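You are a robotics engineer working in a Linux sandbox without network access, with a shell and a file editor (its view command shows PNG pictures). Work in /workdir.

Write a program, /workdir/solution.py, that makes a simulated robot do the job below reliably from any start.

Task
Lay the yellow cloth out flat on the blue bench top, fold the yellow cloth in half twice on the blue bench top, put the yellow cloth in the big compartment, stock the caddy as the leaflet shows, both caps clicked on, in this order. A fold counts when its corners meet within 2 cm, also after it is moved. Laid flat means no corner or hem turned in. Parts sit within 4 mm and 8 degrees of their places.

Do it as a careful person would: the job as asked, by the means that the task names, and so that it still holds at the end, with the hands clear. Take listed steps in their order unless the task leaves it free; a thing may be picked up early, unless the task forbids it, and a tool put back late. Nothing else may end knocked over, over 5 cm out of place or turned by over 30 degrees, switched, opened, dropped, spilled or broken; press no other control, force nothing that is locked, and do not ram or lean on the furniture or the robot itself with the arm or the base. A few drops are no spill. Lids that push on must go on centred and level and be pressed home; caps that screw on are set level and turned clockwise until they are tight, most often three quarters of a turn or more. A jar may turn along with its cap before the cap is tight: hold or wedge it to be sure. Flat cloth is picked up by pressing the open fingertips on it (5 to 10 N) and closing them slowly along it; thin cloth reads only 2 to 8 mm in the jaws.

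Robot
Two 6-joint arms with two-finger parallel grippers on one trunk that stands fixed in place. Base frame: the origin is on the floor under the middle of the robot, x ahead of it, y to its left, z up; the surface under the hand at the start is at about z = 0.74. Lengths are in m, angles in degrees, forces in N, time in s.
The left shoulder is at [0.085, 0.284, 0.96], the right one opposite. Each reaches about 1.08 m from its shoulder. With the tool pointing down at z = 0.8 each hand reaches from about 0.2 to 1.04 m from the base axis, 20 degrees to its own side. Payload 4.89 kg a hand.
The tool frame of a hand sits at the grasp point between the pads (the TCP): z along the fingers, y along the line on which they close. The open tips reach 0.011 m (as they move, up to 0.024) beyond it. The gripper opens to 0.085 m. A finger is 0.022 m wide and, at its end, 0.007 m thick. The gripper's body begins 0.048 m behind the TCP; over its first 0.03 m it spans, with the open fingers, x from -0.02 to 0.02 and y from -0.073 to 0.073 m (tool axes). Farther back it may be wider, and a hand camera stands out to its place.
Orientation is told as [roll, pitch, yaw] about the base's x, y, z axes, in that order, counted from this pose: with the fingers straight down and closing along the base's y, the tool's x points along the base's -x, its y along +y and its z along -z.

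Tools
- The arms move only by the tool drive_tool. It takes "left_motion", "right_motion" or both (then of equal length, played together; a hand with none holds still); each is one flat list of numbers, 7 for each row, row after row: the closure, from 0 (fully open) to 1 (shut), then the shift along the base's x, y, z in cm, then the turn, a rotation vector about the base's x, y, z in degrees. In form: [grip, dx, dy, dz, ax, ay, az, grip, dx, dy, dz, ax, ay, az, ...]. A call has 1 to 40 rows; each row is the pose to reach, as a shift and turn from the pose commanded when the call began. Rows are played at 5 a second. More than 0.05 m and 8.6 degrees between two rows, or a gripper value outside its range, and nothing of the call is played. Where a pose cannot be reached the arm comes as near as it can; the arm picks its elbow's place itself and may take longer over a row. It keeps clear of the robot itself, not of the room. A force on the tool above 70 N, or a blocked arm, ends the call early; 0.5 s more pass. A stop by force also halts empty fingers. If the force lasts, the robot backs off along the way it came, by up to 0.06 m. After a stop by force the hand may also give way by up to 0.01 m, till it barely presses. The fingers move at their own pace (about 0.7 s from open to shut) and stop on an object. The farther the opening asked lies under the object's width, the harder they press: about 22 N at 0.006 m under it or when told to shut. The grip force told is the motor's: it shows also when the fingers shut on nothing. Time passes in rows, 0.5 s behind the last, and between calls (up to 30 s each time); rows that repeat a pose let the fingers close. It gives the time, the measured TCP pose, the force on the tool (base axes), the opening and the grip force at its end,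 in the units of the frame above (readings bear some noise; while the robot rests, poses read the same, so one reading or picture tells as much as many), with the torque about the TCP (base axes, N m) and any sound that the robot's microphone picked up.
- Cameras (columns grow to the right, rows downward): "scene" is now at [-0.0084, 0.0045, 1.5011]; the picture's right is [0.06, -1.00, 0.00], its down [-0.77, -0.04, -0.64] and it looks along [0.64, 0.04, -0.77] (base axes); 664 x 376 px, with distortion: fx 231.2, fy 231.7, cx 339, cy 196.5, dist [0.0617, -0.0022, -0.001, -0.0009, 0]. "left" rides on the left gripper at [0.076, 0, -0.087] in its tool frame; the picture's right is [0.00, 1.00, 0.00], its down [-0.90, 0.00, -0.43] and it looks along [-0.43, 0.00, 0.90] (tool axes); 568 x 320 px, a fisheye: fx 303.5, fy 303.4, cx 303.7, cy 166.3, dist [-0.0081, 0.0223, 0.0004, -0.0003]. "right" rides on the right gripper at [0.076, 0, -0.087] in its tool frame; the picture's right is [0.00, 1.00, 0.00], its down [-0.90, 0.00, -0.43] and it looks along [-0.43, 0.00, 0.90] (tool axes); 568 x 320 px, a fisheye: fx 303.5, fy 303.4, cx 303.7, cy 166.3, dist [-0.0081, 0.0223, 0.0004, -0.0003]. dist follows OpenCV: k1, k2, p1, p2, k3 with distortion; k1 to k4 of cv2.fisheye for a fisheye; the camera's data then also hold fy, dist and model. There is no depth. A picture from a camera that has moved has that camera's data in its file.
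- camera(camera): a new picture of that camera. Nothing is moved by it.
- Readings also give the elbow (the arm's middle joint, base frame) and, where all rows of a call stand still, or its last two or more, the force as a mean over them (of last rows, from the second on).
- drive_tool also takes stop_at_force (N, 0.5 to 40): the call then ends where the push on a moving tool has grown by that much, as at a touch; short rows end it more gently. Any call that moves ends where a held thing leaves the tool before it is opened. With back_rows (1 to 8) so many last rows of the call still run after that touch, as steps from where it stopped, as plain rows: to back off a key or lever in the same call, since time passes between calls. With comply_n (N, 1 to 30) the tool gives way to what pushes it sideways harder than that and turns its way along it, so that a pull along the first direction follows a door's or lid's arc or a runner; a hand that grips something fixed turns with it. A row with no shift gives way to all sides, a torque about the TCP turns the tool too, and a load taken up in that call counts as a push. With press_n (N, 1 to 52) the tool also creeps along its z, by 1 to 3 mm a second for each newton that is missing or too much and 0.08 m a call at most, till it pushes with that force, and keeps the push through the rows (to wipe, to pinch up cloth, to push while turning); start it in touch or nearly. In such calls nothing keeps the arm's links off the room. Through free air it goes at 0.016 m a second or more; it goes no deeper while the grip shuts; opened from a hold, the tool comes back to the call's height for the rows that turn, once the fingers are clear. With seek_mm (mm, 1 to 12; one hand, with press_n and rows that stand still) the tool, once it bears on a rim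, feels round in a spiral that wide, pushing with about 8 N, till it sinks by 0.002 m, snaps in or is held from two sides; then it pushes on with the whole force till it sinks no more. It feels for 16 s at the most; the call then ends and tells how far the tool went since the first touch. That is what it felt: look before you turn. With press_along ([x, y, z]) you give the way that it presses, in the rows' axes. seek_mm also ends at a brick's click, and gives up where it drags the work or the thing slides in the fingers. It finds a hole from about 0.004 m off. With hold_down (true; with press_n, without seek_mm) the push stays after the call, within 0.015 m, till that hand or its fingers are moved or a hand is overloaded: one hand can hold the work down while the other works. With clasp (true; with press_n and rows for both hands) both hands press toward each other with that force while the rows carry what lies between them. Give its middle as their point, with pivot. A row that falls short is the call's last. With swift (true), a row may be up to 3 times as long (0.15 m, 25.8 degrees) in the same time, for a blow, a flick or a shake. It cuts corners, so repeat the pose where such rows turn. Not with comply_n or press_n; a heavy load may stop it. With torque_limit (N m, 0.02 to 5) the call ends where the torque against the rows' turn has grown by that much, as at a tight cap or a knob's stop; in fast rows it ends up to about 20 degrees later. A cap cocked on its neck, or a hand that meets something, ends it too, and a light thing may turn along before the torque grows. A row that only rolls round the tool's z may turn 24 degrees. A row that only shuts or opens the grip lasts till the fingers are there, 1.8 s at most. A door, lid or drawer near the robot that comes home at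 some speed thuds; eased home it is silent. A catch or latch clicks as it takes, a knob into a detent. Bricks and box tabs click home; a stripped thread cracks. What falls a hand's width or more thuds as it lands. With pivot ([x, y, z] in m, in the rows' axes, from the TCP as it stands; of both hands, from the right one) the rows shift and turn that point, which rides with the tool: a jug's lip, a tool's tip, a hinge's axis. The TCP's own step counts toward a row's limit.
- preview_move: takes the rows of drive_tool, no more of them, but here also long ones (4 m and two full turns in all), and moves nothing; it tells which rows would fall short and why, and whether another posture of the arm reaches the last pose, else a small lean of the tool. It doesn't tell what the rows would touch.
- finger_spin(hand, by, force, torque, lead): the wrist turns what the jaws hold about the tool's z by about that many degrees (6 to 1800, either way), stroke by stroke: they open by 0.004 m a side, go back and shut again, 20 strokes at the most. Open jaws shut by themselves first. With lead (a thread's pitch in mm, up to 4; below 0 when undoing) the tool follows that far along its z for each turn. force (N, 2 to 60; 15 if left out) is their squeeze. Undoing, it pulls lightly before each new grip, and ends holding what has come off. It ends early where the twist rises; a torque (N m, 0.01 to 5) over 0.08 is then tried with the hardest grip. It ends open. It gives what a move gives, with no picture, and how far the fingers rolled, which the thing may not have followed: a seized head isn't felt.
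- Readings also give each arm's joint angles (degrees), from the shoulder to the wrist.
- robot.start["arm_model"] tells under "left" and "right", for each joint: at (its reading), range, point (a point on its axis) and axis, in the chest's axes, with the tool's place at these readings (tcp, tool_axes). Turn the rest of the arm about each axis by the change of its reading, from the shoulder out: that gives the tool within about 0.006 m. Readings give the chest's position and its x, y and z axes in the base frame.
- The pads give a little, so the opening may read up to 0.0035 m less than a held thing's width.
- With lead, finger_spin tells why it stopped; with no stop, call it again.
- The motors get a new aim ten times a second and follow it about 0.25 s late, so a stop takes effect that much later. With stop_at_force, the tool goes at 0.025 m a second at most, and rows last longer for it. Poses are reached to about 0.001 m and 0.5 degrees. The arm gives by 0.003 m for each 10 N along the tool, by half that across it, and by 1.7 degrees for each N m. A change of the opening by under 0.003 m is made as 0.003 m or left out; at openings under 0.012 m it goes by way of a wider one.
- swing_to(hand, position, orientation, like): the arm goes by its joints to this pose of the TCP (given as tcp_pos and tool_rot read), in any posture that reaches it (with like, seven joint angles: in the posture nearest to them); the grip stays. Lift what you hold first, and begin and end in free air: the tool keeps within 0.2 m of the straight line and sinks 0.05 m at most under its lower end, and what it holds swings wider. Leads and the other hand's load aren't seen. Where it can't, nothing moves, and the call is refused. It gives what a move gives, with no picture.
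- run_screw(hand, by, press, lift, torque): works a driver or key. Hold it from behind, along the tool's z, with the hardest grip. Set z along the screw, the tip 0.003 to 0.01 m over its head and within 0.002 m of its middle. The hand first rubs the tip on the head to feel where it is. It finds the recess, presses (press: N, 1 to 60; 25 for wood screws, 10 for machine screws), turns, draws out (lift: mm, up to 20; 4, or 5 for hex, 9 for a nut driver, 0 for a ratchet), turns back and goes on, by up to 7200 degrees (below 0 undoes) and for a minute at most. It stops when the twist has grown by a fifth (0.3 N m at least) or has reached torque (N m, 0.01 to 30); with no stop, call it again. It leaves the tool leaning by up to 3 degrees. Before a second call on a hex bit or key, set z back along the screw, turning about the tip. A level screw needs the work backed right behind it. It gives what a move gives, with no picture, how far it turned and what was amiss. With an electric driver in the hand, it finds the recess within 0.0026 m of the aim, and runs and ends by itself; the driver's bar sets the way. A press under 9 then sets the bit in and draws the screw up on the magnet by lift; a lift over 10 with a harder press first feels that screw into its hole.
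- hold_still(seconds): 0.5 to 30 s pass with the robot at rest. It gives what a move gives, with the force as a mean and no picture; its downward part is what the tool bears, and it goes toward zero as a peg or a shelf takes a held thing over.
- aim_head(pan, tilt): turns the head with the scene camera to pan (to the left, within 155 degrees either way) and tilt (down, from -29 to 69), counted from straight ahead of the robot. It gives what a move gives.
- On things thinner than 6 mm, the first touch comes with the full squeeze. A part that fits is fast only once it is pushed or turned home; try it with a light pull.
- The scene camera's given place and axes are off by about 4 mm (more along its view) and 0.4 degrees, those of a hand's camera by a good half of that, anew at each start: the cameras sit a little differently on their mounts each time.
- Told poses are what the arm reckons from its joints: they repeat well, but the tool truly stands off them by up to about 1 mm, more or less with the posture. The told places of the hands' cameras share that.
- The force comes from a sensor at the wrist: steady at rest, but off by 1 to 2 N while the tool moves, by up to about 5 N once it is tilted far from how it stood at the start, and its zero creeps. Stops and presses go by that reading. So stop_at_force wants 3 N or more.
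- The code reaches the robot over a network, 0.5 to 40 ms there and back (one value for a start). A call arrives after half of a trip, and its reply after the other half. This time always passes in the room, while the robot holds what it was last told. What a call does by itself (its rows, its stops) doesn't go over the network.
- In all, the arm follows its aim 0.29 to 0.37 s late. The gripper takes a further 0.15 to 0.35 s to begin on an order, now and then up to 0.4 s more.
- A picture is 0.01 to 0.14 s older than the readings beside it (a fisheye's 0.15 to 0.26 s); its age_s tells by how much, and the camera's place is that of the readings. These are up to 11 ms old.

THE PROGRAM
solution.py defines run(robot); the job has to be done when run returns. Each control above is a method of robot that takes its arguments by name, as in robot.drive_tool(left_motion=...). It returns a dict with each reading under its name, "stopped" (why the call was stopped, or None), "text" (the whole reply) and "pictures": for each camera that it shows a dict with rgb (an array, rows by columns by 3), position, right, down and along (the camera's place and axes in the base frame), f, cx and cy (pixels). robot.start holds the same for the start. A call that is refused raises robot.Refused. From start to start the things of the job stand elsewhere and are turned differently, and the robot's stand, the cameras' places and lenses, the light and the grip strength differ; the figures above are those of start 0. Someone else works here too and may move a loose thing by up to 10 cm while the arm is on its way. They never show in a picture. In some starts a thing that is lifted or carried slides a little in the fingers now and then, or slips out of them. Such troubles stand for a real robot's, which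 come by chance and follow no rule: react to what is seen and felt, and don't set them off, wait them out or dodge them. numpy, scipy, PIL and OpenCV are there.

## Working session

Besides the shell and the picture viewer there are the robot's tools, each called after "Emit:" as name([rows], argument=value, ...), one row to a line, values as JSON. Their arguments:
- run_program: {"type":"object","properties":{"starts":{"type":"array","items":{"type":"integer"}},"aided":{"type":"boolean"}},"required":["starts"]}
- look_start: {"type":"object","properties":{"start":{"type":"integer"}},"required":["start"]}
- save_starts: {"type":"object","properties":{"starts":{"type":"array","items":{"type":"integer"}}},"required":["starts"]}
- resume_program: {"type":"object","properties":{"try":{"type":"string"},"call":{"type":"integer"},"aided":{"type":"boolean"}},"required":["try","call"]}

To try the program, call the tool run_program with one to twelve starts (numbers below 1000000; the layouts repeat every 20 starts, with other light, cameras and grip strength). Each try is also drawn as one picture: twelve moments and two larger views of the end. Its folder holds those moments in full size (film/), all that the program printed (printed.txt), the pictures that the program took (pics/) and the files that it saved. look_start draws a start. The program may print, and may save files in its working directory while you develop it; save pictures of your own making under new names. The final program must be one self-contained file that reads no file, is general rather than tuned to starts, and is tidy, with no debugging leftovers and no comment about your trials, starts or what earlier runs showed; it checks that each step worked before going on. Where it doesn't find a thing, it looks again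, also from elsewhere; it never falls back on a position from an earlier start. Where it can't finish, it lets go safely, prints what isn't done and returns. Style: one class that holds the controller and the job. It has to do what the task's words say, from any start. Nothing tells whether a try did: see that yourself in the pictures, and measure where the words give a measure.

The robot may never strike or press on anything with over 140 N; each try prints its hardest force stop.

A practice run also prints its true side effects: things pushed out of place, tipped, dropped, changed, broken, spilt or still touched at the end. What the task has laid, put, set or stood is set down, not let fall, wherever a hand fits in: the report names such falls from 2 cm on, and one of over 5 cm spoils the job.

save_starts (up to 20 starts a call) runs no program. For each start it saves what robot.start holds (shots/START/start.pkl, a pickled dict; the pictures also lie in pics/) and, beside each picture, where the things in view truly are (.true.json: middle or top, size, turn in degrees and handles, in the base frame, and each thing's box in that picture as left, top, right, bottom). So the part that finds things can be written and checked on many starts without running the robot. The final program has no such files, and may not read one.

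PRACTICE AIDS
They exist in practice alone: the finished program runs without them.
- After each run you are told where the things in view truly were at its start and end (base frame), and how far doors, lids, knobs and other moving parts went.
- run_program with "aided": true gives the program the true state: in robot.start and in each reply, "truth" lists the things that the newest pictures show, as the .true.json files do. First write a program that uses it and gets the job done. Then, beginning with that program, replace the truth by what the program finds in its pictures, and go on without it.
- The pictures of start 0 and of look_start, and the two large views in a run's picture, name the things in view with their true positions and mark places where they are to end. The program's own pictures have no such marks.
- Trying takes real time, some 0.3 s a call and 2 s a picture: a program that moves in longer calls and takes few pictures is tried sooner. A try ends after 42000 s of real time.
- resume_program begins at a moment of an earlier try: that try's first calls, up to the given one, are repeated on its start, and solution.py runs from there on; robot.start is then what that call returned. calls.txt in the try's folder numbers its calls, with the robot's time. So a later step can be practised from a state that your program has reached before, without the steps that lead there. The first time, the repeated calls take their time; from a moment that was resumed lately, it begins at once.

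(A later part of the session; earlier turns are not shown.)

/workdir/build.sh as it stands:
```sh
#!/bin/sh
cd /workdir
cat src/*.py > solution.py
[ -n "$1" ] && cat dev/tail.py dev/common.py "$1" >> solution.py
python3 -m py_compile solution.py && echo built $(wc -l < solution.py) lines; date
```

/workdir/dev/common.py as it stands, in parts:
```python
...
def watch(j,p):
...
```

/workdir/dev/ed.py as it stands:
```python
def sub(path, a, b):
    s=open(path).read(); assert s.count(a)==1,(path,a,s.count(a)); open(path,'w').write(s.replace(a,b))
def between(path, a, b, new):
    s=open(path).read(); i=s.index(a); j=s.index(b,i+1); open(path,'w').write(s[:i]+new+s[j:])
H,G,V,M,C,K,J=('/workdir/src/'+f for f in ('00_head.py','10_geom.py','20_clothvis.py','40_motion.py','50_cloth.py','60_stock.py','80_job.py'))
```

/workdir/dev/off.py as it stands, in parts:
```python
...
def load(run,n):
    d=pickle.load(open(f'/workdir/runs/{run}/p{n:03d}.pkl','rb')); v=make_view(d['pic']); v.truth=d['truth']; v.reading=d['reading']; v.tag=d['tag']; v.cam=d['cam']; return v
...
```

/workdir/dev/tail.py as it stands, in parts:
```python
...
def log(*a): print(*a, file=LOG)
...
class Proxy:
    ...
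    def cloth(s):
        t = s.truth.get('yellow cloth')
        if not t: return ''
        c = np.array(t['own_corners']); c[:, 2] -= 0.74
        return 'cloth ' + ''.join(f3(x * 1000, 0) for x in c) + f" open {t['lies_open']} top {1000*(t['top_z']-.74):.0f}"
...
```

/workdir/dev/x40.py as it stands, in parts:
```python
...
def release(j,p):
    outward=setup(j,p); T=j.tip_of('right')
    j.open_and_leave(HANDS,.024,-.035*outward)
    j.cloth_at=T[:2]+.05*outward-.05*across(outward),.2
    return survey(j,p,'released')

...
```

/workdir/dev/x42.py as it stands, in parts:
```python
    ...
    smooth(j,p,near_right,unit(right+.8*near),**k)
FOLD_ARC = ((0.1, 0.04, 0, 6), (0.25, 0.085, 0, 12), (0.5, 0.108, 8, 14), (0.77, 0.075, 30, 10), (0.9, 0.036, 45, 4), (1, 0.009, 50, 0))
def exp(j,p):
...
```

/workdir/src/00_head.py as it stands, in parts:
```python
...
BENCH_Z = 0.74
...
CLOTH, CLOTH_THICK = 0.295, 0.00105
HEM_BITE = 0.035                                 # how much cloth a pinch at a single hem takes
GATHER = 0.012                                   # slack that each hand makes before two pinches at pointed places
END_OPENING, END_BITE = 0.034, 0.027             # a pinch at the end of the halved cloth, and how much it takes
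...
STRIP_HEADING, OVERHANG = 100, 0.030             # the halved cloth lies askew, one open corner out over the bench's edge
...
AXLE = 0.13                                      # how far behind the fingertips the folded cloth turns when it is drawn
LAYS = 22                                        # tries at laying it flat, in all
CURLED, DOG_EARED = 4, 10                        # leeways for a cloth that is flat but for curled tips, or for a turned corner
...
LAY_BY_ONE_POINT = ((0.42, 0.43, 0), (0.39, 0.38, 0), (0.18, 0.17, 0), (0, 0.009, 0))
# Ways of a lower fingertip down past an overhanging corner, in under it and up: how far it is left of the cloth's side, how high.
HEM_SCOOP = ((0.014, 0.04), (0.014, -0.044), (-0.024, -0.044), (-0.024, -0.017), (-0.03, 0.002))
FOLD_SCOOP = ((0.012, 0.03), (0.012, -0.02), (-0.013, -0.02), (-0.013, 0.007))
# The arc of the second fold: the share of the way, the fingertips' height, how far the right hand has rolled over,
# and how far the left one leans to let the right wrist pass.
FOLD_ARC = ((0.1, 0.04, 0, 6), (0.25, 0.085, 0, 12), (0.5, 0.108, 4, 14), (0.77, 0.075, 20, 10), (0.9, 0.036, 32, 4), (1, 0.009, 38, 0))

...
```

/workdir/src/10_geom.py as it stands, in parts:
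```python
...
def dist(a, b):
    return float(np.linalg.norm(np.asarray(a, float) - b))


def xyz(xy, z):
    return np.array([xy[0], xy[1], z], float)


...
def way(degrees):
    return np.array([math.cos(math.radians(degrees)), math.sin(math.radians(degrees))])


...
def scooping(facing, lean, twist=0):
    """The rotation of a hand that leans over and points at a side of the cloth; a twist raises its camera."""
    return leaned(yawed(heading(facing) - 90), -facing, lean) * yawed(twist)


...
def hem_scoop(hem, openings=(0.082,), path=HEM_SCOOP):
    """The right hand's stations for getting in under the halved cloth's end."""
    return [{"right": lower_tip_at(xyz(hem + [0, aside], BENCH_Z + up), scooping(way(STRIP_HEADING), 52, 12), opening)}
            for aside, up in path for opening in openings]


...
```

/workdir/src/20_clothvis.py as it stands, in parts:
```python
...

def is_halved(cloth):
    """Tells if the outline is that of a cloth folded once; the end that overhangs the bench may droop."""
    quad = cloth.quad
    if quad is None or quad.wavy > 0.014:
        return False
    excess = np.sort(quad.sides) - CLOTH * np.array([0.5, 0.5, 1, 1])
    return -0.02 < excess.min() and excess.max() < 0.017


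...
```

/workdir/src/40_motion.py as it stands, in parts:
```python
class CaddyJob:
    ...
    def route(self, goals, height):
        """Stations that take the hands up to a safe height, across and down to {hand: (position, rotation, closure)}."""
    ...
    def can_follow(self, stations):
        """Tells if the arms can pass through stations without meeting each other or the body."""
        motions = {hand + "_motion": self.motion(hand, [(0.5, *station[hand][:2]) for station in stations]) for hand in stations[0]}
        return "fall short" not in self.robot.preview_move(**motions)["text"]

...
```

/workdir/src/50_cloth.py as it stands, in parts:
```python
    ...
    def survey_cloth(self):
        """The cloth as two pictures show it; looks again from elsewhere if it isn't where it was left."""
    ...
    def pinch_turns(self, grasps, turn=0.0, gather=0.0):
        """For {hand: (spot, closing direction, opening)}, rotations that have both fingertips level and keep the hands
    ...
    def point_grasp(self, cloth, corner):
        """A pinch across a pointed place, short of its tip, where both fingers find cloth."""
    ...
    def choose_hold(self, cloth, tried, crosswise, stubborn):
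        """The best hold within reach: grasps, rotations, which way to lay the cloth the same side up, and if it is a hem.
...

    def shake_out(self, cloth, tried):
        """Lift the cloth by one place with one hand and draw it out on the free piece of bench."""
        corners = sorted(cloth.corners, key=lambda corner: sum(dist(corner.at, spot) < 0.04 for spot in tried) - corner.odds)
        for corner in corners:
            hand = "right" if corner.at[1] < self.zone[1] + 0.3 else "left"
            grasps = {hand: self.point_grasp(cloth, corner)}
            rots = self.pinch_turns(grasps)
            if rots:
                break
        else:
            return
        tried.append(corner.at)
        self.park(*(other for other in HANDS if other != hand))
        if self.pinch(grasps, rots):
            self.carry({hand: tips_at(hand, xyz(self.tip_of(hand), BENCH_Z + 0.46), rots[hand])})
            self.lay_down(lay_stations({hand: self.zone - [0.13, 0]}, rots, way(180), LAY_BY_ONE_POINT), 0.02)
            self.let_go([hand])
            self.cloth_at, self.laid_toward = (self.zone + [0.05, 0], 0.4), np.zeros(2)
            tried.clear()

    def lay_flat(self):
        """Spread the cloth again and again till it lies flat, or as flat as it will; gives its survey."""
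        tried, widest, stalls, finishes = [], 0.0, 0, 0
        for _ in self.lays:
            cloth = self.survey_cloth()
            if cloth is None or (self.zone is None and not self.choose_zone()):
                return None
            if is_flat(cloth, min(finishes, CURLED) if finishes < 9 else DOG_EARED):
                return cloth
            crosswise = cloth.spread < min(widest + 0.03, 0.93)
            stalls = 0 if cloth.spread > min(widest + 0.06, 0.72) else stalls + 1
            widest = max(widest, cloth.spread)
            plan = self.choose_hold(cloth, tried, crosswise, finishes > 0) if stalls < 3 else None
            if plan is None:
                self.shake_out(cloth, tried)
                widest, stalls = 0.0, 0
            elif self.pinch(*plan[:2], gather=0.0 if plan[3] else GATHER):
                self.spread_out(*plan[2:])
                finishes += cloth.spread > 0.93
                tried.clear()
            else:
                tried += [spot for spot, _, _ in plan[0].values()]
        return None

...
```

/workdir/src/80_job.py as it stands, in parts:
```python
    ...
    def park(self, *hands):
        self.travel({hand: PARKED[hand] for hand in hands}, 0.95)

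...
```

```bash
cd /workdir; grep "RES\|STOP\|Trace\|Error\|wall" runs/080_start202/log.txt | cut -c1-250
```

```text
RES start [19 -4 -20][25 -5 -10]
RES bent [1 -1 -30][3 -6 -29] [-0.1 -1.7 -0.8]
RES prebent [16 -4 -28][25 -8 -21]
RES B (-0.027, -0.049, -0.001) [16 -4 -28][25 -8 -21] [2.6 -1.8 0.6]
RES B (-0.024, -0.02, 0.009) [25 -1 -4][32 -7 0] [2.1 -2.3 -0.3]
RES B (-0.03, 0.002, 0.007) [29 -8 21][33 -10 20] [2.2 -2.5 0.8]
RES B (-0.03, 0.002, 0) [23 -7 21][30 -10 23] [2.3 -2.5 0.5]
RES B left [18 -6 -25][28 -8 -20]
RES bent [1 -4 -35][3 -9 -37] [-1.7 -1.4 1.2]
RES prebent [9 -11 -39][20 -12 -37]
RES A (-0.024, -0.044, 0) [10 -14 -38][20 -17 -37] [2.5 -1.8 0.3]
RES A (-0.024, -0.017, 0) [9 -14 -12][20 -17 -10] [2.7 -3.1 0.4]
RES A (-0.03, 0.002, 0) [9 -20 7][20 -22 10] [2.6 -2.5 -0.3]
RES A left [7 -14 -37][15 -14 -36]
wall 188
```

```bash
cd /workdir; python - <<'E'
import glob,json
v=[]
for f in sorted(glob.glob('shots/*/pics/*scene*.true.json')):
    d=json.load(open(f)); d=d if isinstance(d,list) else d.get('things',d)
    for t in (d if isinstance(d,list) else d.values()):
        if isinstance(t,dict) and t.get('name')=='blue bench top': v.append((f.split('/')[1],round(t['top'][0]-.4,3)))
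print(sorted(v,key=lambda x:x[1]))
E
grep -h "RES hem" runs/06[245]*/log.txt | sort | cut -c1-22 | tr '\n' ' '; python dev/cl.py 070_start201 | cut -c1-120
```

```text
[('1', 0.28), ('10', 0.28), ('17', 0.28), ('3', 0.28), ('11', 0.33), ('12', 0.33), ('16', 0.33), ('19', 0.33), ('4', 0.33), ('6', 0.33), ('0', 0.38), ('13', 0.38), ('14', 0.38), ('18', 0.38), ('7', 0.38), ('8', 0.38), ('9', 0.38), ('15', 0.43), ('2', 0.43), ('5', 0.43)]
RES hem [263 -116] ove RES hem [263 -192] ove RES hem [263 -195] ove RES hem [263 -195] ove RES hem [263 -98] over RES hem [263 -99] over RES hem [264 -118] ove RES hem [264 -99] over RES hem [312 -194] ove RES hem [312 -194] ove RES hem [312 -237] ove RES hem [313 -157] ove RES hem [313 -157] ove RES hem [313 -194] ove RES hem [313 -235] ove RES hem [313 -28] over RES hem [313 -48] over RES hem [313 -50] over RES hem [313 -92] over RES hem [362 -197] ove RES hem [363 -104] ove RES hem [363 -194] ove RES hem [363 -196] ove RES hem [363 -197] ove RES hem [363 -200] ove RES hem [363 -202] ove RES hem [363 -204] ove RES hem [363 -45] over RES hem [363 -94] over RES hem [364 -197] ove RES hem [413 -145] ove RES hem [413 -146] ove RES hem [413 -41] over RES hem [413 -97] over RES hem [413 -98] over 201 #0 call 34 t 64 sp 0.207 sides [104. 114. 136. 227.] blunt [21.9  1.6 13.8  2.3] wavy 20.5
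201 #1 call 56 t 128 sp 0.306 
201 #2 call 74 t 173 sp 0.859 sides [277. 294. 248. 273.] blunt [5.9 7.  3.3 5.5] wavy 16.0
201 #3 call 94 t 214 sp 1.002 sides [300. 295. 289. 295.] blunt [9.  3.2 1.  2.1] wavy 1.6
201 #4 call 114 t 256 sp 1.003 sides [298. 291. 292. 297.] blunt [0.6 0.3 1.5 7.3] wavy 1.6
201 #5 call 138 t 298 sp 0.500 sides [308. 144. 295. 144.] blunt [12.1  9.5  0.7  0.4] wavy 4.8
201 #6 call 158 t 357 sp 0.260 sides [149. 139. 153. 160.] blunt [13.   0.9  2.3  4.7] wavy 2.6
201 #7 call 162 t 361 sp 0.260 sides [149. 139. 153. 160.] blunt [12.3  1.7  2.1  5.6] wavy 2.5
201 #8 call 180 t 403 sp 0.350 
201 #9 call 203 t 448 sp 0.260 
201 #10 call 220 t 488 sp 0.302 
201 #11 call 238 t 532 sp 0.194 
201 #12 call 253 t 566 sp 0.281 sides [187. 145. 150. 156.] blunt [25.4  7.1  8.2 13. ] wavy 25.0
201 #13 call 271 t 617 sp 0.262 sides [ 58. 259. 144. 199.] blunt [0.6 0.1 1.4 7.1] wavy 24.2
201 #14 call 288 t 656 sp 0.302 sides [228. 142. 184. 158.] blunt [ 1.9 28.4 34.2 21.8] wavy 26.0
201 #15 call 308 t 699 sp 0.351 
201 #16 call 323 t 734 sp 0.259 
201 #17 call 342 t 780 sp 0.317 sides [253.  59. 282. 151.] blunt [15.1 16.8  9.  19.5] wavy 25.8
201 #18 call 360 t 820 sp 0.375 sides [241. 135. 209. 162.] blunt [ 4.8 10.5 16.8 24.6] wavy 17.3
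201 #19 call 379 t 856 sp 0.311 sides [150. 201. 153. 165.] blunt [ 9.7 19.9 24.9  6.3] wavy 16.5
201 #20 call 394 t 895 sp 0.223 sides [146. 190. 117. 130.] blunt [22.5 20.9 16.7 11.4] wavy 29.8
201 #21 call 412 t 940 sp 0.338 
201 #22 call 432 t 983 sp 0.421 sides [160. 249. 130. 266.] blunt [15.6  8.1 19.   9.4] wavy 12.1
201 #23 call 455 t 1030 sp 0.662 sides [254. 210. 267. 228.] blunt [14.4 10.5 18.3 10.7] wavy 8.6
```

View /workdir/tmp/cl.png

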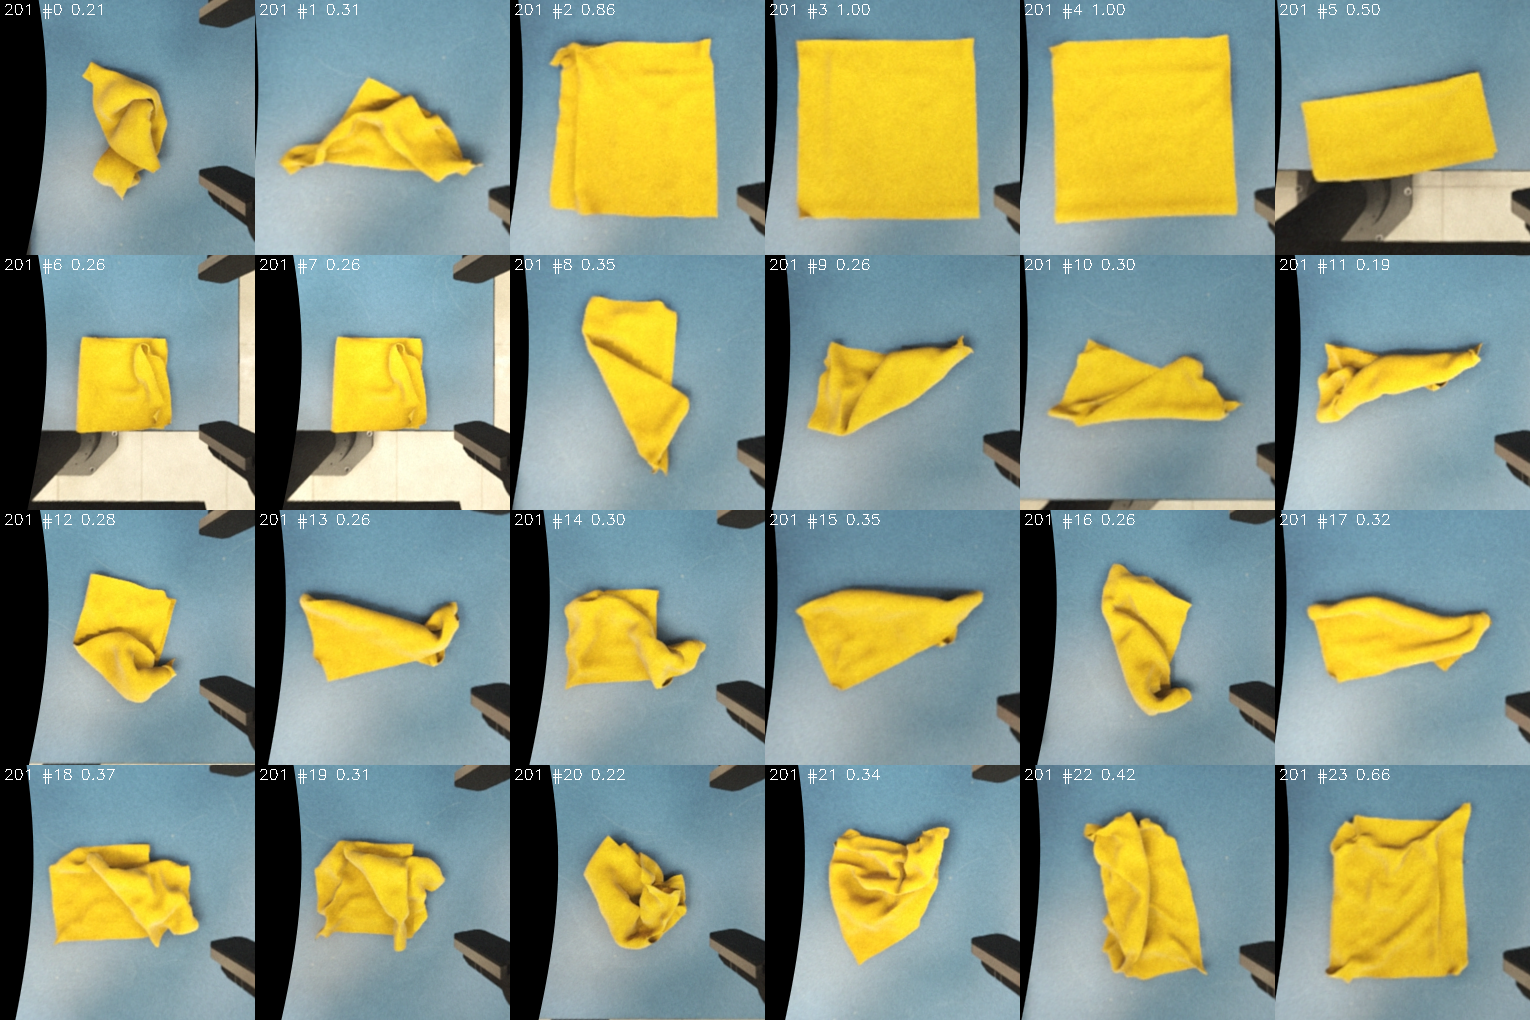

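```bash
cd /workdir; cat > tmp/ed1.py <<'E'
exec(open('/workdir/dev/ed.py').read())
sub(H,"""# Ways of a lower fingertip down past an overhanging corner, in under it and up: how far it is left of the cloth's side, how high.
HEM_SCOOP = ((0.014, 0.04), (0.014, -0.044), (-0.024, -0.044), (-0.024, -0.017), (-0.03, 0.002))
""","""# Ways of a lower fingertip down past an overhanging corner, in under it and up: how far it is left of the cloth's side, how high,
# and how far it swings out from the bench, to unroll a drooping tip that clings to it.
HEM_SCOOP = ((0.014, 0.04, 0), (0.014, -0.048, 0), (-0.026, -0.048, 0), (-0.023, -0.02, 0.009), (-0.03, 0.002, 0))
""")
sub(H,"(0.5, 0.108, 4, 14), (0.77, 0.075, 20, 10), (0.9, 0.036, 32, 4), (1, 0.009, 38, 0))","(0.5, 0.108, 8, 14), (0.77, 0.075, 30, 10), (0.9, 0.036, 45, 4), (1, 0.009, 50, 0))")
sub(H,"LAYS = 22  ","LAYS = 28  ")
sub(H,"GATHER = 0.012  ","TOP_LAYER = 0.026                                # a pinch so narrow that it takes only the top layer\nGATHER = 0.012  ")
sub(G,"""xyz(hem + [0, aside], BENCH_Z + up), scooping(way(STRIP_HEADING), 52, 12), opening)}
            for aside, up in path""","""xyz(hem + [-out, aside], BENCH_Z + up), scooping(way(STRIP_HEADING), 52, 12), opening)}
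            for aside, up, out in path""")
sub(C,'''    def shake_out(self, cloth, tried):
        """Lift the cloth by one place with one hand and draw it out on the free piece of bench."""
        corners = sorted(cloth.corners, key=lambda corner: sum(dist(corner.at, spot) < 0.04 for spot in tried) - corner.odds)
        for corner in corners:
            hand = "right" if corner.at[1] < self.zone[1] + 0.3 else "left"
            grasps = {hand: self.point_grasp(cloth, corner)}
            rots = self.pinch_turns(grasps)
            if rots:
                break
        else:
            return
        tried.append(corner.at)
''','''    def shake_out(self, cloth, tried, doubled):
        """Lift the cloth by one place with one hand and draw it out on the free piece of bench.

        A corner's pinch would keep a doubled cloth doubled, so that is lifted by the middle of its top layer."""
        corners = sorted(cloth.corners, key=lambda corner: sum(dist(corner.at, spot) < 0.04 for spot in tried) - corner.odds)
        middle = cloth.grid.xy.reshape(-1, 2)[np.argmax(ndimage.distance_transform_edt(cloth.mask))]
        places = [(middle, (middle, way(90), TOP_LAYER))] * doubled
        for place, grasp in places + [(corner.at, self.point_grasp(cloth, corner)) for corner in corners]:
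            hand = "right" if place[1] < self.zone[1] + 0.3 else "left"
            grasps = {hand: grasp}
            rots = self.pinch_turns(grasps)
            if rots:
                break
        else:
            return
        tried.append(place)
''')
sub(C,"tried, widest, stalls, finishes = [], 0.0, 0, 0","tried, widest, stalls, shakes, finishes = [], 0.0, 0, 0, 0")
sub(C,'''            plan = self.choose_hold(cloth, tried, crosswise, finishes > 0) if stalls < 3 else None
            if plan is None:
                self.shake_out(cloth, tried)
                widest, stalls = 0.0, 0
''','''            folded = is_folded(cloth) and not shakes
            plan = self.choose_hold(cloth, tried, crosswise, finishes > 0) if stalls < 3 and not folded else None
            if plan is None:
                self.shake_out(cloth, tried, folded or shakes % 2 == 1)
                widest, stalls, shakes = 0.0, 0, shakes + 1
''')
sub(V,'''def is_halved(cloth):''','''def is_folded(cloth):
    """Tells if the outline is about that of a cloth folded twice, however untidily."""
    return cloth.quad is not None and cloth.quad.wavy < 0.015 and np.abs(cloth.quad.sides - CLOTH / 2).max() < 0.04


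def is_halved(cloth):''')
E
python tmp/ed1.py
sed -n '1,/^def pressat/p' dev/x40.py | sed '$d' > dev/x44.py; cat >> dev/x44.py <<'E'
def exp(j,p):
    c=release(j,p)
    j.park('left')
    OLD=((0.014,0.04,0),(0.014,-0.044,0),(-0.024,-0.044,0),(-0.024,-0.017,0),(-0.03,0.002,0))
    for e in (.28,.275,.27):
        out=[]
        for y in (-.24,-.195,-.15,-.1,-.05,0):
            hem=np.array([e-.017,y]); r=''
            for path in (OLD,HEM_SCOOP):
                S=hem_scoop(hem,path=path); r+='+' if j.can_follow(j.route(S[0],.9)+S) else '-'
            out.append(f'{y}:{r}')
        log('RES edge',e,*out)
    j.bench_edge=.28; j.zone=np.array([.47,-.3]); j.free[:]=True; j.lays=iter(range(3)); watch(j,p)
    j.lay_flat(); j.survey_cloth()
E
./build.sh dev/x44.py; grep -h "choose_zone" runs/065_start181/log.txt
```

```text
built 2058 lines
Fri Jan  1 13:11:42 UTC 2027
#35 t68.3 feel_edge<choose_zone R[0.2537 -0.1605 0.7758][0 0 0] F[0.2 0.3 0.1] T[-0.04 0.04 0.01] g0.0/31 
#36 t70.2 feel_edge<choose_zone R[0.2535 -0.1604 0.7560][0 0 -0] F[0.3 0.0 0.2] T[0.00 0.04 0.01] g0.0/31 
#37 t73.6 feel_edge<choose_zone R[0.2689 -0.1600 0.7559][0 0 -0] F[0.0 0.4 -0.4] T[0.01 0.05 0.00] g0.0/31 STOP stopped in row 15 (right hand): the force on the tool changed by as much as was asked; the stopped in row 15 (right hand): the force on the tool changed by as much as was asked; the commanded pose now lies on the row's line, as far a
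#38 t75.3 feel_edge<choose_zone R[0.2540 -0.1603 0.8367][0 -0 -0] F[0.4 -0.1 -0.6] T[0.03 0.05 0.01] g0.0/30 
  > choose_zone -> [0.484 -0.310] edge 0.280
```

Emit:
resume_program(try="070_start201", call=152, aided=true)

```text
start 201: the program ran to its end; ended at 494 s after 100 calls; force stops 0; side effects: none; picture: runs/081_start201/film.png
truly, at the start (base frame, m): yellow cloth middle [0.573, -0.243, 0.757], its own corners [[0.462, -0.228, 0.746], [0.578, -0.243, 0.741], [0.663, -0.16, 0.741], [0.511, -0.279, 0.757]], 21% lying open; blue bench top top [0.68, 0.17, 0.74], turned -90.0 degrees; big compartment top [0.558, 0.165, 0.748], turned -93.0 degrees; cleaning caddy middle [0.555, 0.106, 0.756], turned -93.0 degrees; spray bottle middle [0.383, 0.207, 0.794], turned -90.0 degrees; dust puffer middle [0.383, 0.146, 0.8], turned -90.0 degrees; gel pot middle [0.384, -0.042, 0.766], turned -90.0 degrees; key brush middle [0.397, 0.297, 0.781], turned -106.0 degrees; swab tube middle [0.31, 0.146, 0.779], turned -87.0 degrees; spray cap middle [0.31, 0.221, 0.752], turned -40.0 degrees; swab tube cap middle [0.396, 0.033, 0.752], turned 115.0 degrees; caddy leaflet middle [0.837, 0.198, 0.873], turned -73.0 degrees; stock tray middle [0.384, 0.103, 0.746], turned -90.0 degrees
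truly, at the end (base frame, m): yellow cloth middle [0.398, -0.323, 0.749], its own corners [[0.537, -0.296, 0.742], [0.389, -0.374, 0.742], [0.503, -0.329, 0.742], [0.356, -0.153, 0.744]], 43% lying open; blue bench top top [0.68, 0.17, 0.74], turned -90.0 degrees; big compartment top [0.558, 0.165, 0.748], turned -93.0 degrees; cleaning caddy middle [0.555, 0.106, 0.756], turned -93.0 degrees; spray bottle middle [0.383, 0.207, 0.794], turned -90.0 degrees; dust puffer middle [0.383, 0.146, 0.8], turned -90.0 degrees; gel pot middle [0.384, -0.042, 0.766], turned -90.0 degrees; key brush middle [0.397, 0.297, 0.781], turned -106.0 degrees; swab tube middle [0.31, 0.146, 0.779], turned -87.0 degrees; spray cap middle [0.31, 0.221, 0.752], turned -40.0 degrees; swab tube cap middle [0.396, 0.033, 0.752], turned 115.0 degrees; stock tray middle [0.384, 0.103, 0.746], turned -90.0 degrees; caddy leaflet middle [0.837, 0.198, 0.873], turned -73.0 degrees
```

```bash
cd /workdir; grep "RES\|STOP\|Trace\|Error\|wall\|  > " runs/081_start201/log.txt | cut -c1-250
```

```text
RES survey released [159 149 138 152] [301 -496 16][313 -468 22][295 -490 2][287 -485 1]  max 37
RES edge 0.28 -0.24:++ -0.195:++ -0.15:++ -0.1:++ -0.05:++ 0:++
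RES edge 0.275 -0.24:++ -0.195:++ -0.15:++ -0.1:++ -0.05:++ 0:++
RES edge 0.27 -0.24:-- -0.195:-- -0.15:-- -0.1:-- -0.05:-- 0:--
  > survey_cloth -> 0.24 [160 163 147 118] wavy 24.6 blunt 14.3 | [31 16 23 35 37 9] z[16 22 2 1] open 0.25
  > choose_hold -> c1+125(-122) c1+14(23) far
  > pinch -> True 3.6 3.1
#56 t388.9 pull_taut<spread_out L[0.3954 -0.2172 1.0809][-0 -27 -64] F[-1.3 -1.6 -0.6] T[-0.05 -0.16 0.04] g3.6/29 R[0.4011 -0.3680 1.0832][0 12 80] F[0.2 2.8 0.3] T[-0.11 0.03 0.00] g3.1/30 STOP stopped in row 15 (right hand): the force on the tool 
  > pull_taut -> 0.142
  > lay_down -> True 3.9 3.1
  > survey_cloth -> 0.20 [137 123 119 163] wavy 11.3 blunt 13.0 | [27 133 109 125 101 24] z[13 32 1 1] open 0.20
  > pinch -> True 85.1 1.7
  > lay_down -> True 85.1 1.7
  > shake_out -> None
  > survey_cloth -> 0.37 | [160 62 198 103 209 203] z[17 2 1 6] open 0.37
  > choose_hold -> c3+32(-22) c1+55(-6) near
  > pinch -> True 2.5 3.6
#91 t473.8 pull_taut<spread_out L[0.7314 -0.1728 1.0815][-20 -2 40] F[-0.7 -1.3 -0.5] T[-0.07 -0.13 0.01] g2.8/30 R[0.7365 -0.4210 1.0835][0 0 55] F[0.2 2.9 -0.1] T[-0.12 0.09 0.00] g3.6/6 STOP stopped in row 12 (right hand): the force on the tool ch
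  > pull_taut -> 0.239
  > lay_down -> True 2.5 3.9
  > survey_cloth -> 0.41 | [167 47 231 123 223 229] z[2 2 2 4] open 0.43
wall 780
```

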